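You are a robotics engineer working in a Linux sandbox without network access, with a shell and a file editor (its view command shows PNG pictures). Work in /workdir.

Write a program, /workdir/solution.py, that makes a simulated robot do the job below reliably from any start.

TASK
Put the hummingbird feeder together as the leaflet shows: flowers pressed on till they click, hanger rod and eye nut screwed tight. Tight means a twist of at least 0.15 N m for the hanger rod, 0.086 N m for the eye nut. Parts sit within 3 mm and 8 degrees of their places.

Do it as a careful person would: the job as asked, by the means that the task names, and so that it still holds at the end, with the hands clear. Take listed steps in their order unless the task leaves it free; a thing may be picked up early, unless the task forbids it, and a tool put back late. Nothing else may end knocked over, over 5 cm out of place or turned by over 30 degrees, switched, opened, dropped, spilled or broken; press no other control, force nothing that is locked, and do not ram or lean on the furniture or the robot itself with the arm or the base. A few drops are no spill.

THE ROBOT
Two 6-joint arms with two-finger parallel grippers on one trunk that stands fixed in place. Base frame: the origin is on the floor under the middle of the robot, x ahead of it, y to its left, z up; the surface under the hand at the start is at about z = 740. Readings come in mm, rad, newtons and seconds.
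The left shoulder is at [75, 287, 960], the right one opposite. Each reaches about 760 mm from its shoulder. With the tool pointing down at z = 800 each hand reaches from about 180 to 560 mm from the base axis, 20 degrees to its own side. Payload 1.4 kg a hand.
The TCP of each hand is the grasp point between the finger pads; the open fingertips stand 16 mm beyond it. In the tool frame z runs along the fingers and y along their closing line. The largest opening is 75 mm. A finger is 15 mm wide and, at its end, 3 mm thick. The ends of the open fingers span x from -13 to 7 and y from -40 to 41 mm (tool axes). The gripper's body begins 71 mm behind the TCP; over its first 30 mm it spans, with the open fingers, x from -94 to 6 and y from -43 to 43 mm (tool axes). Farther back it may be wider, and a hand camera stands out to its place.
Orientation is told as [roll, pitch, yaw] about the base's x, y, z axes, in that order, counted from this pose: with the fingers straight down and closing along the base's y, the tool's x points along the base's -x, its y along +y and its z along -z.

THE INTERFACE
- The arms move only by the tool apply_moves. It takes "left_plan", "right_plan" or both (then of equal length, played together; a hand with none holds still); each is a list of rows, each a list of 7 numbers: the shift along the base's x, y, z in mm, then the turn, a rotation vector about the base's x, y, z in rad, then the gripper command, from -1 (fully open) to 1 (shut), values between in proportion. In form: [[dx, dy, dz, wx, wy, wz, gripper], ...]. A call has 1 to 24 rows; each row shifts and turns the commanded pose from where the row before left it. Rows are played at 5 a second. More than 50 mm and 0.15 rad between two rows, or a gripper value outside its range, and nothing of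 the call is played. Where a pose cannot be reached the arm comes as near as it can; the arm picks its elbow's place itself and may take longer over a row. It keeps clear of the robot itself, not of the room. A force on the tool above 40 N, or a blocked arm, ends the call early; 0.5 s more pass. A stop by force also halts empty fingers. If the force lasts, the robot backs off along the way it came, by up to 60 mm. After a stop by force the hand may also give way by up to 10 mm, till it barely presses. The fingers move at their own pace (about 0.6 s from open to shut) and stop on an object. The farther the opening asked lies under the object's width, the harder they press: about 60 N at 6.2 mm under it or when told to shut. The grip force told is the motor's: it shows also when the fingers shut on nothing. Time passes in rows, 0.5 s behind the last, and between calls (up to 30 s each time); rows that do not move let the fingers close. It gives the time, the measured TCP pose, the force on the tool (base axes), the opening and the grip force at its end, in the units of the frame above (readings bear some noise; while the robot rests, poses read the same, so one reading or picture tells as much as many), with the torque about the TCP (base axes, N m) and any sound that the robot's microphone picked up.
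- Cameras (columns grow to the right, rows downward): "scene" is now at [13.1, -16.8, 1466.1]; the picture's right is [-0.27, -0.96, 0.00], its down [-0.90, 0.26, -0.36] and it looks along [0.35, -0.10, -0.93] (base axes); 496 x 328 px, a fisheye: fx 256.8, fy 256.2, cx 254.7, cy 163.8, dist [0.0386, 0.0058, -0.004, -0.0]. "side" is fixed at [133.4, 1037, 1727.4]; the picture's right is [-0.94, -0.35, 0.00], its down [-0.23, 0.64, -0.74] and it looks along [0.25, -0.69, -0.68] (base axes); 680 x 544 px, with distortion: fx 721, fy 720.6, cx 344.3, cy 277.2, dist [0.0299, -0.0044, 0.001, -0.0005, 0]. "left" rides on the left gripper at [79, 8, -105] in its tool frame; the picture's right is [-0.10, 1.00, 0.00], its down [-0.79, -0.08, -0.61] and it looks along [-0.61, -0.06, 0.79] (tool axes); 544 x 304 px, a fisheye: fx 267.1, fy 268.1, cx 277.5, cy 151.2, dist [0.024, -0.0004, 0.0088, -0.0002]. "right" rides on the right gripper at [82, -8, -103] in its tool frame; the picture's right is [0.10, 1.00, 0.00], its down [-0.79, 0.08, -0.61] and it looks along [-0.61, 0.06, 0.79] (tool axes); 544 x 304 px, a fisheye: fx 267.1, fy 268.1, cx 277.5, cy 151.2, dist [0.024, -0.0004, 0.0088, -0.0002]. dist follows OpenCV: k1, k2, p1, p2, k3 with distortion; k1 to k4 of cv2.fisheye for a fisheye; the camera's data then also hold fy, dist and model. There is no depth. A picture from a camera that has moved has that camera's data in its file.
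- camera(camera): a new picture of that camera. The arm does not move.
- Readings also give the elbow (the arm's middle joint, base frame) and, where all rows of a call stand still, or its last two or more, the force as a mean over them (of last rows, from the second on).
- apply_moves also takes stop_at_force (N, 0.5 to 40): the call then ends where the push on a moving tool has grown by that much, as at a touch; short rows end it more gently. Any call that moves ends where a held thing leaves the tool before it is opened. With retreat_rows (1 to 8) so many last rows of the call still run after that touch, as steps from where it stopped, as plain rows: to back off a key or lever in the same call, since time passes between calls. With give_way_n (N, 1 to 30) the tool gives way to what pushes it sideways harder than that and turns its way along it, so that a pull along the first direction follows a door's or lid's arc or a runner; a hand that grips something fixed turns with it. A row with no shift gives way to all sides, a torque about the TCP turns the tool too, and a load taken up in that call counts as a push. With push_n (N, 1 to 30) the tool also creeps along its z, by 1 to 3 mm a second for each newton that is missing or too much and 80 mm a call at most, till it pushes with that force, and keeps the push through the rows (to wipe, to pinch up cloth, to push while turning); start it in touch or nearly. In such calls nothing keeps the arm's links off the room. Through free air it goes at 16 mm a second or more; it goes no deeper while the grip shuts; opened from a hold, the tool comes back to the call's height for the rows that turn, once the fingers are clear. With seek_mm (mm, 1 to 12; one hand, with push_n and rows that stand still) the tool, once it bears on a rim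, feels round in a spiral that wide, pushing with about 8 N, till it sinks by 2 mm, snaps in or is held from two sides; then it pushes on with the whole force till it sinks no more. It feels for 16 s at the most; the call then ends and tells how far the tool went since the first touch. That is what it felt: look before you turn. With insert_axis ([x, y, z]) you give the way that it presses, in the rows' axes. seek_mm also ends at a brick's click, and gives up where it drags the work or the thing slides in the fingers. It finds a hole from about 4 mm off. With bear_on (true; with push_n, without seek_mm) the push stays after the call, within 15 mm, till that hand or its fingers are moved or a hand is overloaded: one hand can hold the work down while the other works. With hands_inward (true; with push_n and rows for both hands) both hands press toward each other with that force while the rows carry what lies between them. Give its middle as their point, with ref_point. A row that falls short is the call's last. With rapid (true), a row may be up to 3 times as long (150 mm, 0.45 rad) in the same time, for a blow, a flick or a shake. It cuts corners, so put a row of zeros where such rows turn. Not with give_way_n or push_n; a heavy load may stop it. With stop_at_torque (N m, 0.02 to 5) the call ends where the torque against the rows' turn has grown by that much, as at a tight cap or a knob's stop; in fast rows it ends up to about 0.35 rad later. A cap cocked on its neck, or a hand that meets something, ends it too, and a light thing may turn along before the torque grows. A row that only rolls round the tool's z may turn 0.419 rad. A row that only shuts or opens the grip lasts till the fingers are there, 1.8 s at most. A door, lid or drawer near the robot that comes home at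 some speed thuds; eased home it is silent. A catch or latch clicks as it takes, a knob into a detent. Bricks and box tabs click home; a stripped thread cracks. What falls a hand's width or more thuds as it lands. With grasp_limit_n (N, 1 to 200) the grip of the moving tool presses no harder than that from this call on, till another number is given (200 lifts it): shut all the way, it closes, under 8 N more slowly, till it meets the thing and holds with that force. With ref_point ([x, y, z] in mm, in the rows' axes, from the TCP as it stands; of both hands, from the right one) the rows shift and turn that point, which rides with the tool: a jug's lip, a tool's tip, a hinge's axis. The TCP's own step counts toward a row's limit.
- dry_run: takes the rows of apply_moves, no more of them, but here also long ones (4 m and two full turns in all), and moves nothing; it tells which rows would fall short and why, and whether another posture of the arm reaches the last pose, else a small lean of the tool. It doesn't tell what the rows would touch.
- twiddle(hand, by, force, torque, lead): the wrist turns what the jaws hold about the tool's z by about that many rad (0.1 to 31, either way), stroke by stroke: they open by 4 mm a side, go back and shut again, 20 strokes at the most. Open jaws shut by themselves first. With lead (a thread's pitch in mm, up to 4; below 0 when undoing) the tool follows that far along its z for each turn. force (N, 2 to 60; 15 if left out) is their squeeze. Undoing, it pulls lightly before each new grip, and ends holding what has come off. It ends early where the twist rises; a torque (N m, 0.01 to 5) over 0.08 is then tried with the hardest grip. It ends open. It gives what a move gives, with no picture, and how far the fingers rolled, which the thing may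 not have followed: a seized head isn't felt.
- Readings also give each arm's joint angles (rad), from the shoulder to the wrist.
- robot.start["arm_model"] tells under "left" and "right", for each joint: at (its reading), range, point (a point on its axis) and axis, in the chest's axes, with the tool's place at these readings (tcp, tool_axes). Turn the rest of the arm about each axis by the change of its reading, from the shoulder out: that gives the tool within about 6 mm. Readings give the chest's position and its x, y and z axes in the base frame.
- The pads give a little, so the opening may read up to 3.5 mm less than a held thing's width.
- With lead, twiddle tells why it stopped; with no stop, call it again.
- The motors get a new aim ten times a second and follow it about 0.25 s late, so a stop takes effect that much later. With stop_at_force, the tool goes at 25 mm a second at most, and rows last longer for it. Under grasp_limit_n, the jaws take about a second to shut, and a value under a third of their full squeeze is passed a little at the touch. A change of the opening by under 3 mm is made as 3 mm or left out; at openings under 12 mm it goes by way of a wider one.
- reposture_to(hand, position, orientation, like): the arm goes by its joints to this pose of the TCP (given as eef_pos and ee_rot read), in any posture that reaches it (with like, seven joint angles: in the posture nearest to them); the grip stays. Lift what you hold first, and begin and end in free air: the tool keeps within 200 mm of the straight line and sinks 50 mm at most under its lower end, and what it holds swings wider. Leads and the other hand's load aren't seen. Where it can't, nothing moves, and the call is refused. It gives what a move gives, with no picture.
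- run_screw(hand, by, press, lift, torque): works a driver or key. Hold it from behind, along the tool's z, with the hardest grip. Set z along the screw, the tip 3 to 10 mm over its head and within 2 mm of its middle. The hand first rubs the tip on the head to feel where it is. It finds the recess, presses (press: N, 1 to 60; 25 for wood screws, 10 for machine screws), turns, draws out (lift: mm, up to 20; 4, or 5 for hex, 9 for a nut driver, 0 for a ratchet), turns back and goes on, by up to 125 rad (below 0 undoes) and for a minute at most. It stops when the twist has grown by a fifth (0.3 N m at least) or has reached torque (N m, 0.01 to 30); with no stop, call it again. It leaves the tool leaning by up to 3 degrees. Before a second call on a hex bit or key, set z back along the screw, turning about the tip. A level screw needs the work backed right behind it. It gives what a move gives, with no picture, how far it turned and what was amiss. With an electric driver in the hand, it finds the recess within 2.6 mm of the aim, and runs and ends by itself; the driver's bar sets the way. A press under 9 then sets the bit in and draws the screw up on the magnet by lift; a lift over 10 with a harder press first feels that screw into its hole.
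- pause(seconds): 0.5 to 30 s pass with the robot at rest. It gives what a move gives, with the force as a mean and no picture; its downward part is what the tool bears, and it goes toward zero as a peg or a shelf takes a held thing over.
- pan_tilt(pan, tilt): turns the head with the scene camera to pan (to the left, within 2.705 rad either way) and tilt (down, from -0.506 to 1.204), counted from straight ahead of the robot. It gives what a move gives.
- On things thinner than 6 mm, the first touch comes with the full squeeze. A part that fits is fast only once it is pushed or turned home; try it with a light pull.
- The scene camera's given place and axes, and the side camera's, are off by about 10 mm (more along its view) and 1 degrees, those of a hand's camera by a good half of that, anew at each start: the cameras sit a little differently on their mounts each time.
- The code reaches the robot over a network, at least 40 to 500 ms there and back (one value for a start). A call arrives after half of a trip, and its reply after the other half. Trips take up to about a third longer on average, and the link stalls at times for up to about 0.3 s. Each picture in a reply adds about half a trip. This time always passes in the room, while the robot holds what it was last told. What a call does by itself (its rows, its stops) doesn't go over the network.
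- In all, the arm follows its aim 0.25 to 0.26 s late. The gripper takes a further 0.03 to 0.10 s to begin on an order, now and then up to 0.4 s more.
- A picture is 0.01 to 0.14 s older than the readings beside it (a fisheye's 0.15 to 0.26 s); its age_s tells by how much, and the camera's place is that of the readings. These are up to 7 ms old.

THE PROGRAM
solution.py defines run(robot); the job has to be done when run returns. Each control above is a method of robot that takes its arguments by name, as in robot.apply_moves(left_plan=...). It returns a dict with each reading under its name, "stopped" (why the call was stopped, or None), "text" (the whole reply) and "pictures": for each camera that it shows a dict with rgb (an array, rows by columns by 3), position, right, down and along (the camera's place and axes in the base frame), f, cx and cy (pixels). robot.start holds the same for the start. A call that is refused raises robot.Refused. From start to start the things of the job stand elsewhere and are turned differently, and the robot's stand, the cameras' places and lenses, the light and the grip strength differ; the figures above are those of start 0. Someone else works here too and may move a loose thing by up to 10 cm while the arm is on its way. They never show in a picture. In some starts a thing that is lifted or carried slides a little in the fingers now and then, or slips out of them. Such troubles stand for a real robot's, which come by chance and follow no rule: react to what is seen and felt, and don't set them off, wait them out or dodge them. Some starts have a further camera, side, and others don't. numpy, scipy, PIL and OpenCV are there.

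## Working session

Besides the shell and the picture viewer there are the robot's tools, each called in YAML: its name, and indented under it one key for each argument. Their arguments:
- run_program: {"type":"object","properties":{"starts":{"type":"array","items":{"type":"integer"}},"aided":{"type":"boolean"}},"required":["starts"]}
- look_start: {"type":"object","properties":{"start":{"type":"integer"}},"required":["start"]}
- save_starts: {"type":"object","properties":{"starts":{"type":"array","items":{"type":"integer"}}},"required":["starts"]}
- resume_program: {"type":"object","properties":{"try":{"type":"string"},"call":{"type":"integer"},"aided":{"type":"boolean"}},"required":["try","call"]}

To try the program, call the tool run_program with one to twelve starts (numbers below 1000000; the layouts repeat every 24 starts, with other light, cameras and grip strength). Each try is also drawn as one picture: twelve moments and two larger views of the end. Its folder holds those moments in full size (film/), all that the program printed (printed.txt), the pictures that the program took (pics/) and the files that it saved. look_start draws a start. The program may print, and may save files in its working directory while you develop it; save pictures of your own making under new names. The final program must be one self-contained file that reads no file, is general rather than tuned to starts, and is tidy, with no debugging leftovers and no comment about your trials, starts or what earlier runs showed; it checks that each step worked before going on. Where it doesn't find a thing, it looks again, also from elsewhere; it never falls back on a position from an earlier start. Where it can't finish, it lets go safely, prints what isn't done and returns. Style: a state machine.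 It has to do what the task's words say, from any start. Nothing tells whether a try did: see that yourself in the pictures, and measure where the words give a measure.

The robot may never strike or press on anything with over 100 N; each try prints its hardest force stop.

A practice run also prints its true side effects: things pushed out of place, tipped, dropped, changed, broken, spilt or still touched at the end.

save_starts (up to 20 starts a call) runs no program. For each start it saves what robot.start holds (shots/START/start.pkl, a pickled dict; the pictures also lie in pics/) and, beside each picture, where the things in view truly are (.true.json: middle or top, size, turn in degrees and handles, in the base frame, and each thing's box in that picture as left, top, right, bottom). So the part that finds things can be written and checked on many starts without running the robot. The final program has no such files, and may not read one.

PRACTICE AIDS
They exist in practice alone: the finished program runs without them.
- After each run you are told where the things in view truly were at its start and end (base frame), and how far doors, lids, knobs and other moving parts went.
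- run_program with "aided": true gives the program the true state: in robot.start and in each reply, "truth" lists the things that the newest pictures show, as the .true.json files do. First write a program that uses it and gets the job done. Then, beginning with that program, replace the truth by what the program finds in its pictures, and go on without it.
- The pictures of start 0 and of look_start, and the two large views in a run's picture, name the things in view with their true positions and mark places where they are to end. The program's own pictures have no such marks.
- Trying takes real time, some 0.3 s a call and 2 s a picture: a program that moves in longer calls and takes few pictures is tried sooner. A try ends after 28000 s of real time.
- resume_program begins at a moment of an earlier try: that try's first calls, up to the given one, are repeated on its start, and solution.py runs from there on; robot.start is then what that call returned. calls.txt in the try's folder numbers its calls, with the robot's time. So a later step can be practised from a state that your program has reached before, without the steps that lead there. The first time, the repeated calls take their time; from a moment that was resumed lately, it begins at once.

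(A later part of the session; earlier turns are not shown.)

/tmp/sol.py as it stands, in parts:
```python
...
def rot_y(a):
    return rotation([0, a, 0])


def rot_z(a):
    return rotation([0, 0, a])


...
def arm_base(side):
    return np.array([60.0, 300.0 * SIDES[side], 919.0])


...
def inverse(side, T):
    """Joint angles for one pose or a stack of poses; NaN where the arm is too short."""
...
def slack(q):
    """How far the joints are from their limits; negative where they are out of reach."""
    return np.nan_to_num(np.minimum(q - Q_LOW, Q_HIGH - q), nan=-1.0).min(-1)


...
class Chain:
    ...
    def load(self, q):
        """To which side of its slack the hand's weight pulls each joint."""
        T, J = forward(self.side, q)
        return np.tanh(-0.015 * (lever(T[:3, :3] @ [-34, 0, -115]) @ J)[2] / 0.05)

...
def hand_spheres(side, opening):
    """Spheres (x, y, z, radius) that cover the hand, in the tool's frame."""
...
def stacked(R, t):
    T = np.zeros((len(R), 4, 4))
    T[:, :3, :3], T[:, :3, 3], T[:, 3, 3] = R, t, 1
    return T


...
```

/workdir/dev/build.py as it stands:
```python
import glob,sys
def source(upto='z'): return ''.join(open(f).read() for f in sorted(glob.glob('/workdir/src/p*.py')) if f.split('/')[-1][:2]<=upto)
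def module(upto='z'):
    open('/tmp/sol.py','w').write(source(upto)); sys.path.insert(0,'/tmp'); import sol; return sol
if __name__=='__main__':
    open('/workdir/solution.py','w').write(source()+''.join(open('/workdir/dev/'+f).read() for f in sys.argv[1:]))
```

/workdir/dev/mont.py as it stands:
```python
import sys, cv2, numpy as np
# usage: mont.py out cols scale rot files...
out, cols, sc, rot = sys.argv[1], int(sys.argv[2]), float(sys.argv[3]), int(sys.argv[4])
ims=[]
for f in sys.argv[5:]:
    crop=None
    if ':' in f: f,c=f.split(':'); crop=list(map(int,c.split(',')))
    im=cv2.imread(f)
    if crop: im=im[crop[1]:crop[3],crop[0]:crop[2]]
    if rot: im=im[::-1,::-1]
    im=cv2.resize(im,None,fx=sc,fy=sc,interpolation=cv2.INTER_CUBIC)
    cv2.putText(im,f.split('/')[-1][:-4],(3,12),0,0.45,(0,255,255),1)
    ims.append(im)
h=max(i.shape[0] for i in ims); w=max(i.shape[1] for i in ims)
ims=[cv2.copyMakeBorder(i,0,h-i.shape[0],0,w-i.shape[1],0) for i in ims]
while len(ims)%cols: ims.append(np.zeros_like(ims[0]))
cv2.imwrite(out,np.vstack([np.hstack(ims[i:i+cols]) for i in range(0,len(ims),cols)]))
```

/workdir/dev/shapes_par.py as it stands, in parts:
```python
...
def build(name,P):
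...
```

```bash
cd /workdir && awk '$1>=288 && $1<=316' runs/023_start93/trace.txt | cut -c1-200; cat dev/pics.py; ls runs/023_start93/pics | awk -F_ '$1>=288 && $1<=316' | tr '\n' ' '; grep -n "PICK.*cost [3-9]\|PICK.*cost [1-9][0-9]" runs/02[013]_start*/trace.txt | cut -c1-170
```

```text
 288   fingers 40.0 39.7 0.0 rel -1.17 -0.93 h 7.33 tilt -2 -5
 290   look right 0.1s cove:0.83/111/1.7 flow5:0.74/79/1.1 +3   rel 0.08 -0.28 h 7.52 tilt 5 -5
 290 INSPECT flow3 t=534
 292   look right 0.0s flow3:0.79/62/3.0 +1   
 292 PICK flow3 t=539 right rest 0 hold [ 0.   0.  17.5] lean 1.00 cant 0.00 cost 6.0
 294   look right 0.1s flow3:0.80/95/1.0 +1   
 297   look right 0.1s flow3:0.68/102/0.6 +1   
 298   glide [-1.7 -0.8 -2.6]  [-5.5, -0.4, 1.8]
 299   look right 0.1s flow3:0.53/107/0.4 +1   
 307   settled [ 1.1 -0.1 -2.1  2.8 -2.3 -1.5] 
 308   fingers 0.0 0.0 39.7 
 308 TROUBLE Trouble('the fingers have not closed on the flower')
 308 RECOVER flow3 t=568
 310   fingers 44.8 45.1 0.1 
 311   glide [0.8 0.  7.7]  [-1.1, 1.0, -2.2]
 312   look right 0.2s  +1   
 312 INSPECT flow3 t=575
 315   look right 0.0s flow3:0.15/65/0.9 +1   
 315 TROUBLE Trouble('no hand can get at the flower')
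 315 RECOVER flow3 t=580
# usage: pics.py cols scale crop(x0,y0,x1,y1|-) run:call,call ...  -> /tmp/m.png
import sys,os,subprocess; sys.path.insert(0,'/workdir/dev'); import replay
fs=[]
for a in sys.argv[4:]:
    run,ns=a.split(':'); L=replay.load('/workdir/runs/'+run)
    for n in ns.split(','):
        (c,p),=L[int(n)][2]['pictures'].items(); fs.append(p['file']+('' if sys.argv[3]=='-' else ':'+sys.argv[3]))
if os.path.exists('/tmp/m.png'): os.remove('/tmp/m.png')
subprocess.run(['python','/workdir/dev/mont.py','/tmp/m.png',sys.argv[1],sys.argv[2],'0']+fs)
288_right.json 288_right.png 297_right.json 297_right.png 299_right.json 299_right.png 304_right.json 304_right.png 307_right.json 307_right.png 310_right.json 310_right.png 313_right.json 313_right.png 316_right.json 316_right.png runs/020_start11/trace.txt:349: 556 PICK nut t=1051 left rest 1 hold [ 3.9 -2.  24.9] lean 0.95 cant 0.00 cost 5.9
runs/020_start11/trace.txt:356: 568 PICK nut t=1076 left rest 1 hold [ 3.9 -2.  24.9] lean 0.95 cant 0.00 cost 6.9
runs/020_start11/trace.txt:362: 573 PICK nut t=1085 left rest 1 hold [ 3.9 -2.  24.9] lean 0.95 cant 0.00 cost 6.7
runs/020_start11/trace.txt:369: 581 PICK nut t=1097 left rest 1 hold [ 3.9 -2.  24.9] lean 0.95 cant 0.00 cost 8.5
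runs/020_start11/trace.txt:375: 586 PICK nut t=1106 left rest 1 hold [ 3.9 -2.  24.9] lean 0.95 cant 0.00 cost 8.6
runs/020_start11/trace.txt:383: 597 PICK nut t=1121 left rest 1 hold [ 3.9 -2.  24.9] lean 0.95 cant 0.00 cost 10.1
runs/020_start11/trace.txt:390: 605 PICK nut t=1134 left rest 1 hold [ 3.9 -2.  24.9] lean 0.95 cant 0.00 cost 11.3
runs/020_start11/trace.txt:398: 615 PICK nut t=1149 left rest 1 hold [ 3.9 -2.  24.9] lean 0.95 cant 0.00 cost 12.9
runs/020_start11/trace.txt:405: 623 PICK nut t=1162 left rest 1 hold [ 3.9 -2.  24.9] lean 0.95 cant 0.00 cost 13.6
runs/020_start11/trace.txt:412: 631 PICK nut t=1175 left rest 1 hold [ 3.9 -2.  24.9] lean 0.95 cant 0.00 cost 15.2
runs/020_start11/trace.txt:419: 640 PICK nut t=1189 left rest 1 hold [ 3.9 -2.  24.9] lean 0.95 cant 0.00 cost 16.5
runs/020_start11/trace.txt:426: 648 PICK nut t=1202 left rest 1 hold [ 3.9 -2.  24.9] lean 0.95 cant 0.00 cost 18.1
runs/020_start12/trace.txt:368: 611 PICK nut t=1223 left rest 0 hold [ 0.  0. 33.] lean 0.90 cant 0.00 cost 3.2
runs/020_start13/trace.txt:535: 832 PICK nut t=1594 left rest 0 hold [ 0.  0. 33.] lean 0.90 cant 0.00 cost 3.2
runs/020_start16/trace.txt:317: 528 PICK nut t=1036 left rest 1 hold [ 0. -2. 24.] lean 0.92 cant 0.00 cost 4.1
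runs/020_start16/trace.txt:352: 579 PICK nut t=1128 left rest 0 hold [ 0.  0. 33.] lean 0.92 cant 0.00 cost 3.3
runs/020_start18/trace.txt:346: 549 PICK moat t=1150 right rest 0 hold [ 0.  0. 19.] lean 0.95 cant 0.00 cost 3.3
runs/020_start18/trace.txt:417: 655 PICK nut t=1364 left rest 0 hold [ 0.  0. 33.] lean 0.90 cant 0.00 cost 3.3
runs/020_start21/trace.txt:205: 310 PICK flow3 t=512 right rest 0 hold [ 0.   0.  17.5] lean 0.98 cant 0.00 cost 5.6
runs/020_start21/trace.txt:387: 640 PICK nut t=1176 left rest 0 hold [ 0.  0. 33.] lean 0.90 cant 0.00 cost 3.3
runs/020_start23/trace.txt:335: 536 PICK nut t=1000 left rest 0 hold [ 0.  0. 33.] lean 0.90 cant 0.00 cost 3.3
runs/020_start23/trace.txt:376: 593 PICK nut t=1092 left rest 0 hold [ 0.  0. 33.] lean 0.92 cant 0.00 cost 4.8
runs/020_start9/trace.txt:359: 585 PICK nut t=1107 left rest 1 hold [0. 0. 7.] lean 0.85 cant 0.00 cost 3.5
runs/020_start9/trace.txt:370: 599 PICK nut t=1139 left rest 1 hold [-3.9 -2.  24.9] lean 0.90 cant 0.00 cost 3.8
runs/020_start9/trace.txt:376: 604 PICK nut t=1147 left rest 1 hold [-3.9 -2.  24.9] lean 0.92 cant 0.00 cost 4.2
runs/020_start9/trace.txt:380: 608 PICK nut t=1154 left rest 1 hold [0. 0. 7.] lean 0.92 cant 0.00 cost 6.5
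runs/020_start9/trace.txt:388: 617 PICK nut t=1172 left rest 1 hold [0. 0. 7.] lean 0.85 cant 0.00 cost 5.3
runs/020_start9/trace.txt:395: 625 PICK nut t=1184 left rest 1 hold [-3.9 -2.  24.9] lean 0.92 cant 0.00 cost 7.2
runs/020_start9/trace.txt:415: 653 PICK nut t=1242 left rest 1 hold [ 0. -2. 24.] lean 0.92 cant 0.00 cost 6.3
runs/020_start9/trace.txt:421: 658 PICK nut t=1252 left rest 1 hold [-3.9 -2.  24.9] lean 0.90 cant 0.00 cost 6.4
runs/020_start9/trace.txt:431: 671 PICK nut t=1279 left rest 1 hold [ 0. -2. 24.] lean 0.90 cant 0.00 cost 7.6
runs/021_start11/trace.txt:372: 598 PICK nut t=1097 left rest 1 hold [ 3.9 -2.  24.9] lean 0.95 cant 0.00 cost 6.3
runs/021_start11/trace.txt:389: 626 PICK nut t=1154 left rest 1 hold [ 3.9 -2.  24.9] lean 0.95 cant 0.00 cost 7.2
runs/021_start11/trace.txt:408: 660 PICK nut t=1214 left rest 1 hold [ 0.  0. 33.] lean 0.88 cant 0.00 cost 5.9
runs/021_start11/trace.txt:427: 688 PICK nut t=1262 left rest 0 hold [ 0.  0. 33.] lean 0.92 cant 0.00 cost 3.4
runs/021_start48/trace.txt:228: 337 PICK flow2 t=590 right rest 1 hold [0. 0. 4.] lean 0.50 cant 0.00 cost 3.2
runs/021_start51/trace.txt:357: 569 PICK nut t=1060 right rest 0 hold [ 0.  0. 33.] lean 0.92 cant 0.00 cost 3.4
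runs/021_start54/trace.txt:357: 565 PICK nut t=1125 left rest 0 hold [ 0.  0. 33.] lean 0.90 cant 0.00 cost 3.2
runs/021_start62/trace.txt:377: 600 PICK nut t=1300 left rest 0 hold [ 0.  0. 33.] lean 0.90 cant 0.00 cost 4.3
runs/021_start63/trace.txt:361: 603 PICK nut t=1276 left rest 0 hold [ 0.  0. 33.] lean 0.90 cant 0.00 cost 3.2
runs/021_start65/trace.txt:370: 585 PICK nut t=1234 right rest 0 hold [ 0.  0. 33.] lean 0.92 cant 0.00 cost 3.4
runs/021_start68/trace.txt:377: 602 PICK nut t=1268 right rest 0 hold [ 0.  0. 33.] lean 0.92 cant 0.00 cost 3.4
runs/021_start70/trace.txt:339: 568 PICK nut t=1171 left rest 0 hold [ 0.  0. 33.] lean 0.90 cant 0.00 cost 3.3
runs/021_start9/trace.txt:393: 654 PICK nut t=1209 left rest 1 hold [ 0. -2. 24.] lean 0.92 cant 0.00 cost 4.8
runs/021_start9/trace.txt:412: 684 PICK nut t=1269 left rest 0 hold [ 0.  0. 33.] lean 0.92 cant 0.00 cost 3.5
runs/023_start73/trace.txt:736: 698 PICK nut t=1237 left rest 0 hold [ 0.  0. 33.] lean 0.90 cant 0.00 cost 5.0
runs/023_start74/trace.txt:397: 630 PICK nut t=1181 left rest 0 hold [ 0.  0. 33.] lean 0.90 cant 0.00 cost 3.7
runs/023_start76/trace.txt:342: 531 PICK nut t=1076 left rest 0 hold [ 0.  0. 33.] lean 0.92 cant 0.00 cost 3.3
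runs/023_start77/trace.txt:371: 587 PICK nut t=1156 left rest 0 hold [ 0.  0. 33.] lean 0.90 cant 0.00 cost 4.8
runs/023_start79/trace.txt:403: 640 PICK nut t=1156 right rest 0 hold [ 0.  0. 33.] lean 0.92 cant 0.00 cost 3.3
runs/023_start80/trace.txt:368: 593 PICK nut t=1297 left rest 0 hold [ 0.  0. 33.] lean 0.90 cant 0.00 cost 5.7
runs/023_start82/trace.txt:294: 404 PICK rod t=680 left rest 0 hold [ 0.   0.  50.7] lean 0.98 cant 0.00 cost 3.0
runs/023_start82/trace.txt:449: 690 PICK nut t=1256 left rest 0 hold [ 0.  0. 33.] lean 0.92 cant 0.00 cost 4.5
runs/023_start85/trace.txt:370: 581 PICK nut t=1224 left rest 0 hold [ 0.  0. 33.] lean 0.92 cant 0.00 cost 3.5
runs/023_start88/trace.txt:504: 747 PICK nut t=1466 left rest 1 hold [ 0. -2. 24.] lean 0.85 cant 0.00 cost 3.6
runs/023_start88/trace.txt:522: 771 PICK nut t=1513 left rest 1 hold [ 0. -2. 24.] lean 0.90 cant 0.00 cost 5.5
runs/023_start88/trace.txt:546: 810 PICK nut t=1577 left rest 0 hold [ 0.  0. 33.] lean 0.92 cant 0.00 cost 3.6
runs/023_start93/trace.txt:206: 292 PICK flow3 t=539 right rest 0 hold [ 0.   0.  17.5] lean 1.00 cant 0.00 cost 6.0
runs/023_start95/trace.txt:341: 550 PICK nut t=1036 left rest 0 hold [ 0.  0. 33.] lean 0.90 cant 0.00 cost 3.2
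```

```bash
cd /workdir && python dev/pics.py 2 2 150,20,420,230 023_start93:297,299,312,315; python - <<'EOF'
import pickle,numpy as np
np.set_printoptions(precision=3,suppress=True,linewidth=200)
L=pickle.load(open('/workdir/runs/023_start93/log.pkl','rb'))
for n in range(296,311):
    r=L[n][2]; print(n,L[n][0],r['right_eef_pos'],r['right_joint angles'],r['right_force'],r['right_gripper_width'])
EOF
```

```text
296 apply_moves [741.4, -146.4, 783.5] [0.23, 1.351, 0.0, 0.724, 0.072, 1.602, -0.014] [-8.5, -2.0, 2.2] 44.8Traceback (most recent call last):
  File "<stdin>", line 5, in <module>
KeyError: 'right_eef_pos'
```

View /tmp/m.png

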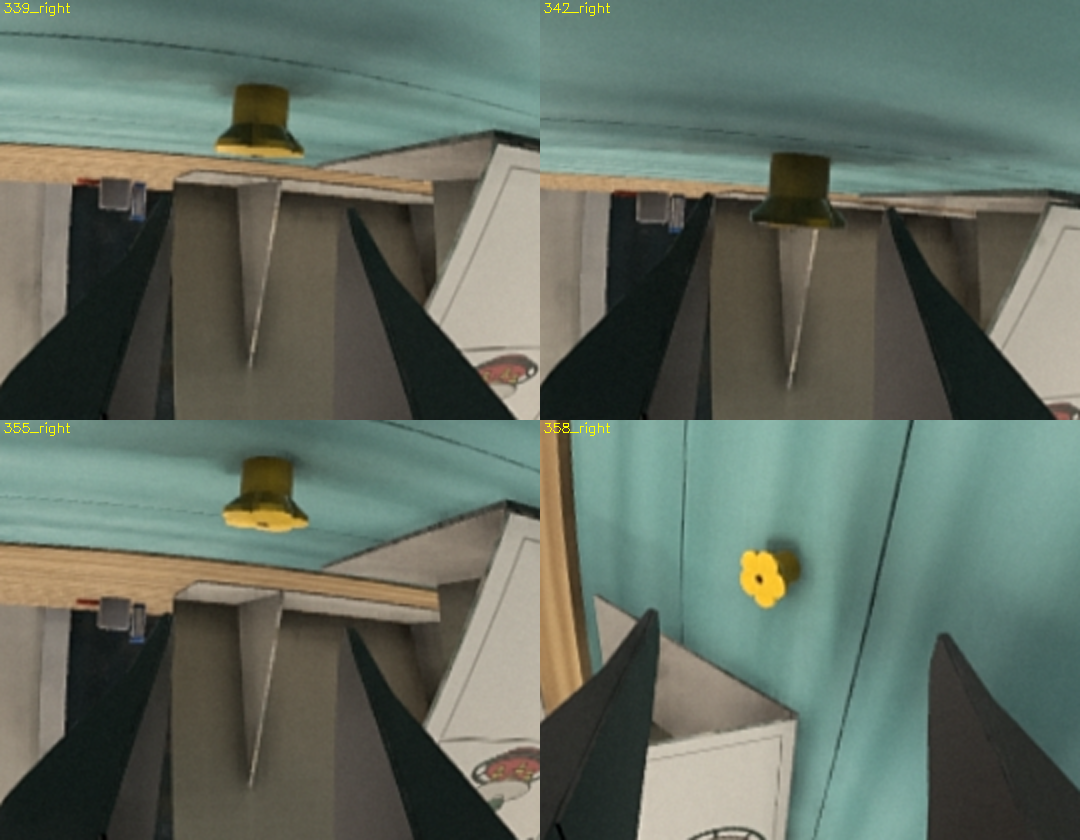

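```bash
cd /workdir && awk '$1>=594 && $1<=690' runs/021_start11/trace.txt | grep -v "look\|glide" | cut -c1-170; awk '$1>=650 && $1<=684' runs/021_start9/trace.txt | grep -v "look\|glide" | cut -c1-170; awk '$1>=744 && $1<=812' runs/023_start88/trace.txt | grep -v "look\|glide" | cut -c1-170
```

```text
 594   dip rel -0.71 -0.96 h 97.99 tilt 23 26 [-1.8, -1.0, -0.8]
 595 LEAVE moat t=1092
 596   fingers 59.6 59.7 0.1 rel 0.05 -0.28 h 69.94 tilt -4 -5
 598 PICK nut t=1097 left rest 1 hold [ 3.9 -2.  24.9] lean 0.95 cant 0.00 cost 6.3
 613   settled [ -0.9  -0.7  -1.4   3.6  10.2 -11.5] 
 614   dip  [-8.5, 0.3, 3.9]
 615   fingers 0.0 23.7 35.5 
 615 TROUBLE Trouble('the fingers have not closed on the eye nut')
 615 RECOVER nut t=1130
 617   fingers 65.6 65.7 0.0 
 619 FIND nut t=1136
 623 INSPECT nut t=1146
 626 PICK nut t=1154 left rest 1 hold [ 3.9 -2.  24.9] lean 0.95 cant 0.00 cost 7.2
 646   settled [-1.6 -0.4 -2.   6.6  9.1 14.7] 
 647   dip  [-0.8, -0.4, 3.9]
 648   fingers 0.0 23.4 36.5 
 648 TROUBLE Trouble('the fingers have not closed on the eye nut')
 648 RECOVER nut t=1190
 650   fingers 65.6 65.1 0.0 
 652 FIND nut t=1196
 657 INSPECT nut t=1206
 660 PICK nut t=1214 left rest 1 hold [ 0.  0. 33.] lean 0.88 cant 0.00 cost 5.9
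 672   settled [ 1.  -0.3  0.8 10.4 -7.9 16.7] 
 673   dip  [-6.7, 0.3, 4.1]
 674   fingers 0.0 30.6 36.3 
 676 SET_DOWN nut t=1239
 676   berth [550 220] [ 7.8 -0.1 -6.3]
 681   settled [-1.9  0.  -0.   0.5  5.   1.1] 
 683   fingers 46.4 46.8 0.1 
 685 INSPECT nut t=1256
 688 PICK nut t=1262 left rest 0 hold [ 0.  0. 33.] lean 0.92 cant 0.00 cost 3.4
 650   dip rel -0.38 -0.82 h 100.84 tilt 13 18 [-0.8, -1.6, 1.7]
 651 LEAVE moat t=1204
 652   fingers 59.6 59.6 0.0 rel -0.20 -0.90 h 69.60 tilt 2 4
 654 PICK nut t=1209 left rest 1 hold [ 0. -2. 24.] lean 0.92 cant 0.00 cost 4.8
 668   settled [  1.1   0.4  -0.3 -14.1   1.6 -17. ] 
 669   dip  [3.6, 1.1, 3.4]
 670   fingers 0.0 49.8 32.3 
 672 SET_DOWN nut t=1243
 672   berth [570 280] [ 3.9  6.9 -6.1]
 677   settled [ 0.1  2.1  0.6  1.9 -0.2  2.3] 
 679   fingers 65.6 65.7 0.1 
 681 INSPECT nut t=1262
 684 PICK nut t=1269 left rest 0 hold [ 0.  0. 33.] lean 0.92 cant 0.00 cost 3.5
 744 LEAVE moat t=1461
 745   fingers 59.6 59.3 0.0 rel -0.31 -0.55 h 69.39 tilt 2 6
 747 PICK nut t=1466 left rest 1 hold [ 0. -2. 24.] lean 0.85 cant 0.00 cost 3.6
 761   settled [ 1.4  0.2 -0.4 -0.2 10.4 13.3] 
 762   dip  [-6.6, -2.9, 3.2]
 763   fingers 0.0 49.4 35.3 
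 765 SET_DOWN nut t=1502
 765   berth [610 500] [ 1.4  7.4 -6.5]
 766    !! [] stopped in row 5 (left hand): the held thing left the tool; the commanded pose is now the measured one
 767 TROUBLE Trouble('stopped in row 5 (left hand): the held thing left the tool; the commanded pose is now the measured one')
 767 RECOVER nut t=1506
 769   fingers 65.6 66.1 0.0 
 771 PICK nut t=1513 left rest 1 hold [ 0. -2. 24.] lean 0.90 cant 0.00 cost 5.5
 795   settled [  0.1  -0.8  -1.   -0.9   1.2 -13.5] 
 796   dip  [-5.4, -1.7, 3.7]
 797   fingers 0.0 49.8 36.6 
 799 SET_DOWN nut t=1552
 799   berth [610 500] [ 1.4  7.7 -6.3]
 803   settled [-2.  -0.  -1.7  1.6  9.   3.9] 
 805   fingers 65.6 65.7 0.1 
 807 INSPECT nut t=1569
 810 PICK nut t=1577 left rest 0 hold [ 0.  0. 33.] lean 0.92 cant 0.00 cost 3.6
```

```bash
cd /workdir && cat src/p5_sight.py
```

```text
# ---------------------------------------------------------------- finding and following the parts

GRID = 4.0
PLANE = np.stack(np.meshgrid(np.arange(-120, 1000, GRID), np.arange(-880, 880, GRID), indexing="ij"), -1)
WITHIN_REACH = ((np.hypot(PLANE[..., 0] - 60, abs(PLANE[..., 1]) - 300) < 840)
                & ((PLANE[..., 0] > 195) | (abs(PLANE[..., 1]) > 460)))
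RESTING = np.array([1, 1, 0, 0, 0, 0])
FIRM = np.array([0, 0, 0.1, 0.002, 0.002, 0])
SPIN = np.array([0, 0, 0, 0, 0, 1])
SLIDE = np.array([2, 0.3, 3, 0.02, 0.1, 0.03])
GOOD_FIT = 0.5


def table_map(view, camera, image, height):
    """An image seen from straight above, for what lies at this height over the table; 0 where it is hidden."""
    uv = view.project(act(inv(camera), np.dstack([PLANE, np.full(PLANE.shape[:2], TABLE_Z + height)])))
    return sample(image, uv) * view.shows(uv)


def from_above(camera, spot):
    """Whether a camera looks down on a spot steeply enough to tell how far off it is."""
    return unit(camera[:3, 3] - [*spot, TABLE_Z])[2] > 0.45


def mean_over(image, mask):
    return cv2.filter2D(np.float32(image), -1, np.float32(mask) / mask.sum(), borderType=cv2.BORDER_CONSTANT)


def offsets(extent):
    steps = np.arange(-int(extent / GRID), int(extent / GRID) + 1) * GRID
    return np.stack(np.meshgrid(steps, steps, indexing="ij"), -1)


def band(inner, outer):
    distance = np.linalg.norm(offsets(outer), axis=-1)
    return (distance >= inner) & (distance <= outer)


class Sight:
    """Turns pictures into knowledge of the world."""

    def __init__(self, world):
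        self.world = world
        self.disproved = []
        self.table_colour = dict.fromkeys(("scene", *SIDES), np.log([103.0, 148.0, 147.0]))

    def view(self, name, picture, opening=None):
        view = View(picture, self.table_colour[name])
        view.name, self.table_colour[name] = name, view.table_colour
        if name not in SIDES:
            view.told = pose(np.array([picture[axis] for axis in ("right", "down", "along")]).T, picture["position"])
            self.world.P[World.HEAD, World.HEAD] += np.diag([1.0] * 3 + [0.002 ** 2] * 3)
        elif opening is not None:
            hide_hand(view, inv(self.world.chains[name].mount()), opening)
        return view

    def locate_camera(self, view, opening):
        """Finds the camera's place on the hand from the empty fingers."""
        world, side = self.world, view.name
        still = np.zeros((6, len(world.P)))
        mount = world.chains[side].mount(), world.rows(world.mount_slot(side), np.eye(6))
        T, H = world.relative(mount, (pose(), still))
        fit = Fit(view, lambda now: finger_outline(view, now, opening), T, H @ world.P @ H.T)
        if fit.score > GOOD_FIT:
            world.absorb(H, fit.info, fit.pull)
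        return fit.score > GOOD_FIT

    def around(self, camera, body, T):
        """The solids of the other things that may overlap this part in the picture."""
        centre, solids = act(T, body.kind.middle), []
        if self.world.block is not None and not body.socketed:
            solids.append((BLOCK, inv(camera) @ self.world.block))
        for other in self.world.known():
            M = inv(camera) @ self.world.pose(other)
            middle = act(M, other.kind.middle)
            room = body.kind.span / norm(centre) + other.kind.span / norm(middle)
            apart = other is not body and not (other.buried and body.extras)
            if apart and norm(unit(middle) - unit(centre)) < 1.3 * room:
                solids += placed(other.shape(norm(middle) < 330), M)
        return solids

    def fit(self, view, camera, body, T, covariance):
        distance = norm(act(T, body.kind.middle))
        spacing = max(2 * distance / view.focal[0], body.kind.radius / 14)
        shape, others = body.shape(distance < 330 or body.kind is not FLOWER), self.around(camera, body, T)
        return Fit(view, lambda now: outline(view, shape, now, others, spacing), T, covariance)

    def observe(self, view, body, doubt=None):
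        """Fits a part near where it is expected, with this further doubt, and learns from it if it is there.

        Returns True if it is, False if it is plainly not, and None if the picture can't tell.
        """
        world = self.world
        camera = world.camera_frame(view)
        T, H = world.relative(camera, world.body_frame(body))
        further = np.zeros((6, 6)) if doubt is None else H @ doubt
        fit = self.fit(view, camera[0], body, T, H @ world.P @ H.T + further @ further.T)
        distance = norm(act(T, body.kind.middle))
        plain = distance < 330 and fit.count > 25
        if fit.score < GOOD_FIT or fit.surprise > 5.5:
            return False if plain else None
        world.absorb_fit(H, fit, doubt)
        body.sure |= plain and from_above(camera[0], world.pose(body)[:2, 3])
        if body.turn_matters and not body.turn_known and distance < (230 if body.kind is FLOWER else 380):
            self.find_turn(view, body)
        return True

    def find_turn(self, view, body):
        """Tries all turns of a part's spokes, pegs or petals against the picture."""
        kind, camera = body.kind, self.world.camera_frame(view)[0]
        T = inv(camera) @ self.world.pose(body)
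        pixel = norm(T[:3, 3]) / view.focal[0]
        count = int(kind.period * 0.75 * kind.radius / (1.6 * pixel)) + 3
        angles = (np.arange(count) - count // 2) * kind.period / count
        details = [lathe for lathe in kind.full + body.extras if norm(lathe.T[:2, 3]) > 1]
        others = self.around(camera, body, T) + placed([lathe for lathe in kind.full if lathe not in details], T)
        scores = np.zeros(count)
        for k, angle in enumerate(angles):
            turned = T @ pose(rot_z(angle))
            line = outline(view, details, turned, others, 2.5 * pixel)
            if len(line.points) > 15:
                offset, clear = find_edges(view, line, view.project(act(turned, line.points)), 1.6)
                scores[k] = np.mean(clear * np.exp(-0.5 * offset ** 2))
        if scores.max() > max(0.1, 1.6 * np.median(scores)):
            body.T = body.T @ pose(rot_z(angles[scores.argmax()]))
            body.turn_known = True
            self.world.blur(self.world.doubt([body], SPIN * kind.period / count, axes=body.T[:3, :3]))
            self.observe(view, body)

    def track(self, view, first=()):
        """Follows the given parts and the loose ones that are near enough; returns those that were seen."""
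        world = self.world
        eye = inv(world.camera_frame(view)[0])
        sizes = {}
        for body in world.known():
            middle = act(eye @ world.pose(body), body.kind.middle)
            size = view.focal[0] * body.kind.span / norm(middle)
            inside = (abs(view.project(middle) - view.size / 2) < view.size / 2 + size).all()
            if inside and (body in first or not body.fitted and (size > 11 or view.name not in SIDES)):
                sizes[body] = size * (1 + body.sure) * (1 + 2 * (body in first))
        near = sorted(sizes, key=sizes.get, reverse=True)
        seen = [body for body in near if self.follow(view, body)]
        built = [body for body in near if body in world.built()]
        if not set(built) & set(seen) and any(self.follow_feeder(view, body, 9) for body in built):
            seen += [body for body in built if self.follow(view, body)]
        return seen

    def follow_feeder(self, view, body, spread):
        """Finds a fitted part again though all that is built may have been pushed about so far."""
        return self.observe(view, body, self.world.doubt(self.world.built(), spread * (RESTING + 0.01 * SPIN)))

    def follow(self, view, body):
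        """Finds a part again though it may have slid in the fingers or been pushed; a loose one may get lost."""
        world = self.world
        if body.hand:
            return any(self.observe(view, body, world.doubt([body], spread * SLIDE, np.zeros(3))) for spread in (1, 3))
        if body.fitted:
            return self.follow_feeder(view, body, 1)
        lying = abs(body.T[2, 2]) < 0.5
        if lying and not body.sure and norm(world.camera_frame(view)[0][:3, 3] - body.T[:3, 3]) < 330:
            body.lost = True
            self.search(view, [body])
            body.lost = False
        for spread in (1, 9):
            pushed = world.doubt([body], spread * (RESTING + SPIN * (0.03 if lying else 0.01)))
            seen = self.observe(view, body, np.hstack([pushed, world.hand_doubt(view.name)]))
            if seen is not False:
                return seen
        self.give_up(body)
        return False

    def give_up(self, body):
        """Notes that a loose part is not where it was thought to be."""
        body.lost = True
        if not body.sure:
            self.disproved.append(act(body.T, body.kind.middle)[:2])

    def seeds(self, view, camera, body):
        """Places on the table, within the arms' reach, that have this part's colour and size."""
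        kind = body.kind
        height = 12 if kind.radius < 30 else min(20, 0.6 * kind.height)
        own, wood, ground = (table_map(view, camera, image, height) for image in (
            view.colour[kind.colour], view.colour[WOOD], view.colour[TABLE] + view.glare * (kind.colour != WHITE)))
        patch = band(66, 96) if kind is RING else band(0, 0.9 * min(kind.radius, 13 if kind is NUT else 99))
        rim = band(1.2 * kind.radius + 4, 1.2 * kind.radius + 24)
        match = (mean_over(own, patch) - 0.6 * mean_over(own, rim)) * (mean_over(ground + wood, rim) > 0.35)
        if kind.colour in (YELLOW, BRASS):
            on_wood = mean_over(wood, band(12, 24))
            match *= (on_wood > 0.25) if body.socketed else (on_wood < 0.25) & (mean_over(wood, patch) < 0.12)
        match *= WITHIN_REACH
        peaks = (match > 0.12) & (match == cv2.dilate(match, np.uint8(band(0, max(22, kind.radius)))))
        return PLANE[peaks][np.argsort(-match[peaks])[:10]]

    def guess(self, view, camera, body, spot, rest, turn):
        """The score and pose of a part if it lies in this way at about this spot."""
        kind, eye = body.kind, inv(camera)
        tilt, height = kind.rests[rest]
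        R = rot_z(turn) @ rot_x(tilt)
        core = R @ UP * 12
        T = eye @ pose(R, [spot[0] - core[0], spot[1] - core[1], TABLE_Z + height + 5 * body.socketed])
        H = self.world.camera_frame(view)[1][2]
        G = both(eye[:3, :3]) @ lever(-core) * [5, 5, 0.5 + math.sqrt(H @ self.world.P @ H), 0.01, 0.01, 0.2]
        fit = self.fit(view, camera, body, T, G @ G.T)
        T = nudged(T, fit.step)
        covered, brightness = overlap(view, body.shape(), T, self.around(camera, body, T), kind)
        score = (fit.score * min(1, fit.count / 14) + covered) / 2
        if kind is FLOWER:
            score *= np.clip(1.15 + 2 * brightness, 0.55, 1)
        seen = camera @ T
        R = rot_z(rotvec(seen[:3, :3] @ R.T)[2]) @ R
        return score, pose(R, [*seen[:2, 3], TABLE_Z + height + 5 * body.socketed]), rest

    def options(self, view, camera, body, any_rest):
        """The likely poses of a lost part in the picture, each with its score."""
        kind = body.kind
        body.turn_known = kind is NUT
        ways = [(rest, k * PI / 6) for rest in (range(len(kind.rests)) if any_rest else [body.rest])
                for k in range(12 if abs(math.sin(kind.rests[rest][0])) > 0.5 else 6 if kind is NUT else 1)]
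        for spot in self.seeds(view, camera, body):
            near = norm(camera[:3, 3] - [*spot, TABLE_Z]) < 380
            disproved = not near and any(norm(spot - other) < 25 for other in self.disproved)
            if from_above(camera, spot) and not disproved and not self.taken(camera, spot, kind):
                score, T, rest = max((self.guess(view, camera, body, spot, *way) for way in ways), key=lambda g: g[0])
                if score > (0.6 if kind is GUARD else 0.5 if near or kind.colour != BRASS else 0.33):
                    yield score, T, rest, kind

    def search(self, view, bodies, any_rest=False):
        """Looks all over the picture for lost parts, the least mistakable first; returns those that were found."""
        found = []
        for kinds in ((DISH,), (RING, COVER, GUARD, MOAT), (ROD,), (FLOWER, NUT)):
            camera = self.world.camera_frame(view)[0]
            wanted = {body.kind: body for body in bodies if body.kind in kinds}.values()
            options = [option for body in wanted for option in self.options(view, camera, body, any_rest)]
            for _, T, rest, kind in sorted(options, key=lambda option: -option[0]):
                body = next((b for b in bodies if b.kind is kind and b.lost), None)
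                if body and not self.taken(camera, act(T, kind.middle)[:2], kind):
                    self.adopt(view, body, T, rest)
                    found.append(body)
        return found

    def adopt(self, view, body, T, rest):
        world = self.world
        world.place(body, T, 25 * RESTING + FIRM)
        body.rest, body.sure, body.turn_known = rest, False, body.kind is NUT
        if abs(T[2, 2]) < 0.5 or body.kind is NUT:
            world.blur(world.doubt([body], [0, 0, 0.3, 0.01, 0.01, 0.2]))
            world.blur(world.doubt([body], 0.1 * SPIN, axes=T[:3, :3]))
        seen, H = world.relative(world.camera_frame(view), world.body_frame(body))
        world.require(skew(unit(seen[:3, 3])) @ H[:3], np.zeros(3), norm(seen[:3, 3]) / view.focal[0])
        self.observe(view, body)

    def taken(self, camera, spot, kind):
        """Whether a known part stands at this spot or covers it in the picture."""
        sight_line = np.linspace([*spot, TABLE_Z + 12], camera[:3, 3], 200)
        for other in self.world.known():
            T = self.world.pose(other)
            gap = norm(act(T, other.kind.middle)[:2] - spot)
            if not other.hand and gap < max(22, 0.8 * min(kind.radius, other.kind.radius) + 0.5 * other.kind.radius):
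                return True
            if other.kind.colour in (kind.colour, BRASS) and other.kind.distance(act(inv(T), sight_line)).min() < 4:
                return True
        return False
```

```bash
cd /workdir && cat > /tmp/t2.py <<'EOF'
import sys; sys.path.insert(0,'/workdir/dev')
import build; S=build.module(); import numpy as np
side='right'
for h in (18.3,1):
  for op in (0,20,40,75):
    sp=S.hand_spheres(side,op); body=sp[:,2]<0
    row=[]
    for roll in (0,0.6,1.0,1.57):
        best=(0,0)
        for tilt in np.arange(0.7,1.45 if h>5 else 1.06,0.01):
            R=S.rot_y(-tilt)@S.rot_z(roll)@S.DOWN
            tip=sp[~body][np.argmin(sp[~body,:3]@R[2]),:3]
            hs=(sp[:,:3]-tip)@R[2]+h-sp[:,3]
            if hs[sp[:,2]<-20].min()<10: continue
            r=np.arange(600,820,2.); P=S.arm_base(side)*[1,1,0]+np.c_[r,0*r,0*r+740+h]
            q=S.inverse(side,S.stacked(np.tile(R,(len(r),1,1)),P-R@tip))
            ok=(S.slack(q)>0)&(q[:,2]>0.6)
            if ok.any() and r[ok].max()>best[0]: best=(r[ok].max(),round(tilt,2))
        row.append(f'roll {roll}: {best[0]:.0f}@{best[1]}')
    print(h,op,row)
EOF
python /tmp/t2.py; sed -n 1,80p src/p4_world.py
```

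```text
18.3 0 ['roll 0: 716@1.01', 'roll 0.6: 734@1.1', 'roll 1.0: 752@1.25', 'roll 1.57: 752@1.19']
18.3 20 ['roll 0: 716@1.01', 'roll 0.6: 736@1.13', 'roll 1.0: 754@1.29', 'roll 1.57: 754@1.27']
18.3 40 ['roll 0: 716@1.01', 'roll 0.6: 740@1.17', 'roll 1.0: 758@1.37', 'roll 1.57: 756@1.36']
18.3 75 ['roll 0: 716@1.01', 'roll 0.6: 746@1.24', 'roll 1.0: 762@1.43', 'roll 1.57: 758@1.41']
1 0 ['roll 0: 696@0.9', 'roll 0.6: 716@0.99', 'roll 1.0: 730@1.06', 'roll 1.57: 734@1.0']
1 20 ['roll 0: 696@0.9', 'roll 0.6: 720@1.03', 'roll 1.0: 728@1.06', 'roll 1.57: 736@1.06']
1 40 ['roll 0: 696@0.9', 'roll 0.6: 722@1.06', 'roll 1.0: 724@1.06', 'roll 1.57: 732@1.06']
1 75 ['roll 0: 694@0.9', 'roll 0.6: 718@1.06', 'roll 1.0: 718@1.05', 'roll 1.57: 726@1.06']


# ---------------------------------------------------------------- the filter

class Chain:
    """How an arm truly lies against its readings: its values are a part of the filter's state."""

    ZERO, SAG, LASH, BASE, MOUNT, PLAY, DRIFT = (slice(a, b) for a, b in itertools.pairwise((0, 6, 12, 18, 24, 30, 36, 39)))
    SIZE = 39
    MEAN = np.r_[0, 0.02, 0, 0, 0, 0, 0, 0, 0, 0.003, 0.003, 0, -0.002, 0, 0, 0, -0.0015, -0.0013,
                 0, 0, 2.5, 0, -0.02, 0, np.zeros(15)]
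    SPREAD = np.r_[[0.035] * 6, 0, 0, 0, 0.0015, 0.0015, 0.002, [0.0008] * 6, 7, 7, 6, 0.01, 0.012, 0.01,
                   [6] * 3, [0.007] * 3, 0.001, 0.001, 0.001, 0.0015, 0.0015, 0.002, [0.4] * 3]

    def __init__(self, side, q, first):
        self.side, self.q, self.slot = side, q, slice(first, first + self.SIZE)
        self.x = self.MEAN.copy()
        self.heading = np.zeros(6)

    def load(self, q):
        """To which side of its slack the hand's weight pulls each joint."""
        T, J = forward(self.side, q)
        return np.tanh(-0.015 * (lever(T[:3, :3] @ [-34, 0, -115]) @ J)[2] / 0.05)

    def offsets(self, q):
        return self.x[self.ZERO] + self.x[self.SAG] * self.load(q) + self.x[self.LASH] * self.heading + self.x[self.PLAY]

    def base(self):
        foot = pose(t=arm_base(self.side))
        return shifted(nudged(foot, self.x[self.BASE]), self.x[self.DRIFT]) @ inv(foot)

    def mount(self):
        return nudged(nominal_mount(self.side), self.x[self.MOUNT])

    def tool(self, q=None, exact=True):
        q = self.q if q is None else q
        return self.base() @ forward(self.side, q + (self.offsets(q) if exact else self.x[self.ZERO]))[0]

    def joints(self, T, exact=True):
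        """The readings at which the tool truly has this pose."""
        q = inverse(self.side, inv(self.base()) @ T)
        if not exact or np.isnan(q).any():
            return q - self.x[self.ZERO]
        return q - self.offsets(q - self.x[self.ZERO])

    def reach(self, T):
        """The readings for this pose or, where the arm is too short for it, for the tool leaning outward a little."""
        across = unit(np.cross(T[:3, 3] - arm_base(self.side), UP))
        for angle in np.arange(0, 0.5, 0.01):
            q = self.joints(pose(rotation(angle * across) @ T[:3, :3], T[:3, 3]))
            if slack(q) > -0.015:
                return q
        raise Trouble(f"the {self.side} arm can't reach there")

    def drift(self):
        """How far the hand may be off its reckoned place; the most when the arm is stretched."""
        return self.SPREAD[self.DRIFT] + 25 * max(0, 0.85 - self.q[2]) ** 2

    def sensitivity(self):
        """The tool's step for a change of each value."""
        T, J = forward(self.side, self.q + self.offsets(self.q))
        return np.hstack([J, J * self.load(self.q), J * self.heading, lever(T[:3, 3] - arm_base(self.side)),
                          np.zeros((6, 6)), J, np.eye(6, 3)])


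class World:
    """The estimate of the arms, the cameras and the parts, with one covariance over all of them."""

    HEAD = slice(2 * Chain.SIZE, 2 * Chain.SIZE + 6)

    def __init__(self, start):
        self.chains = {side: Chain(side, joints_read(side, start), k * Chain.SIZE) for k, side in enumerate(SIDES)}
        self.head = np.zeros(6)
        self.block = None
        first = self.HEAD.stop
        self.bodies = [Body(kind, slice(first + 6 * k, first + 6 * k + 6)) for k, kind in enumerate(KIT)]
        self.P = np.diag(np.r_[Chain.SPREAD, Chain.SPREAD, 9, 9, 15, [0.015] * 3, np.zeros(6 * len(KIT))] ** 2)

    def known(self):
        return [body for body in self.bodies if not body.lost]
```

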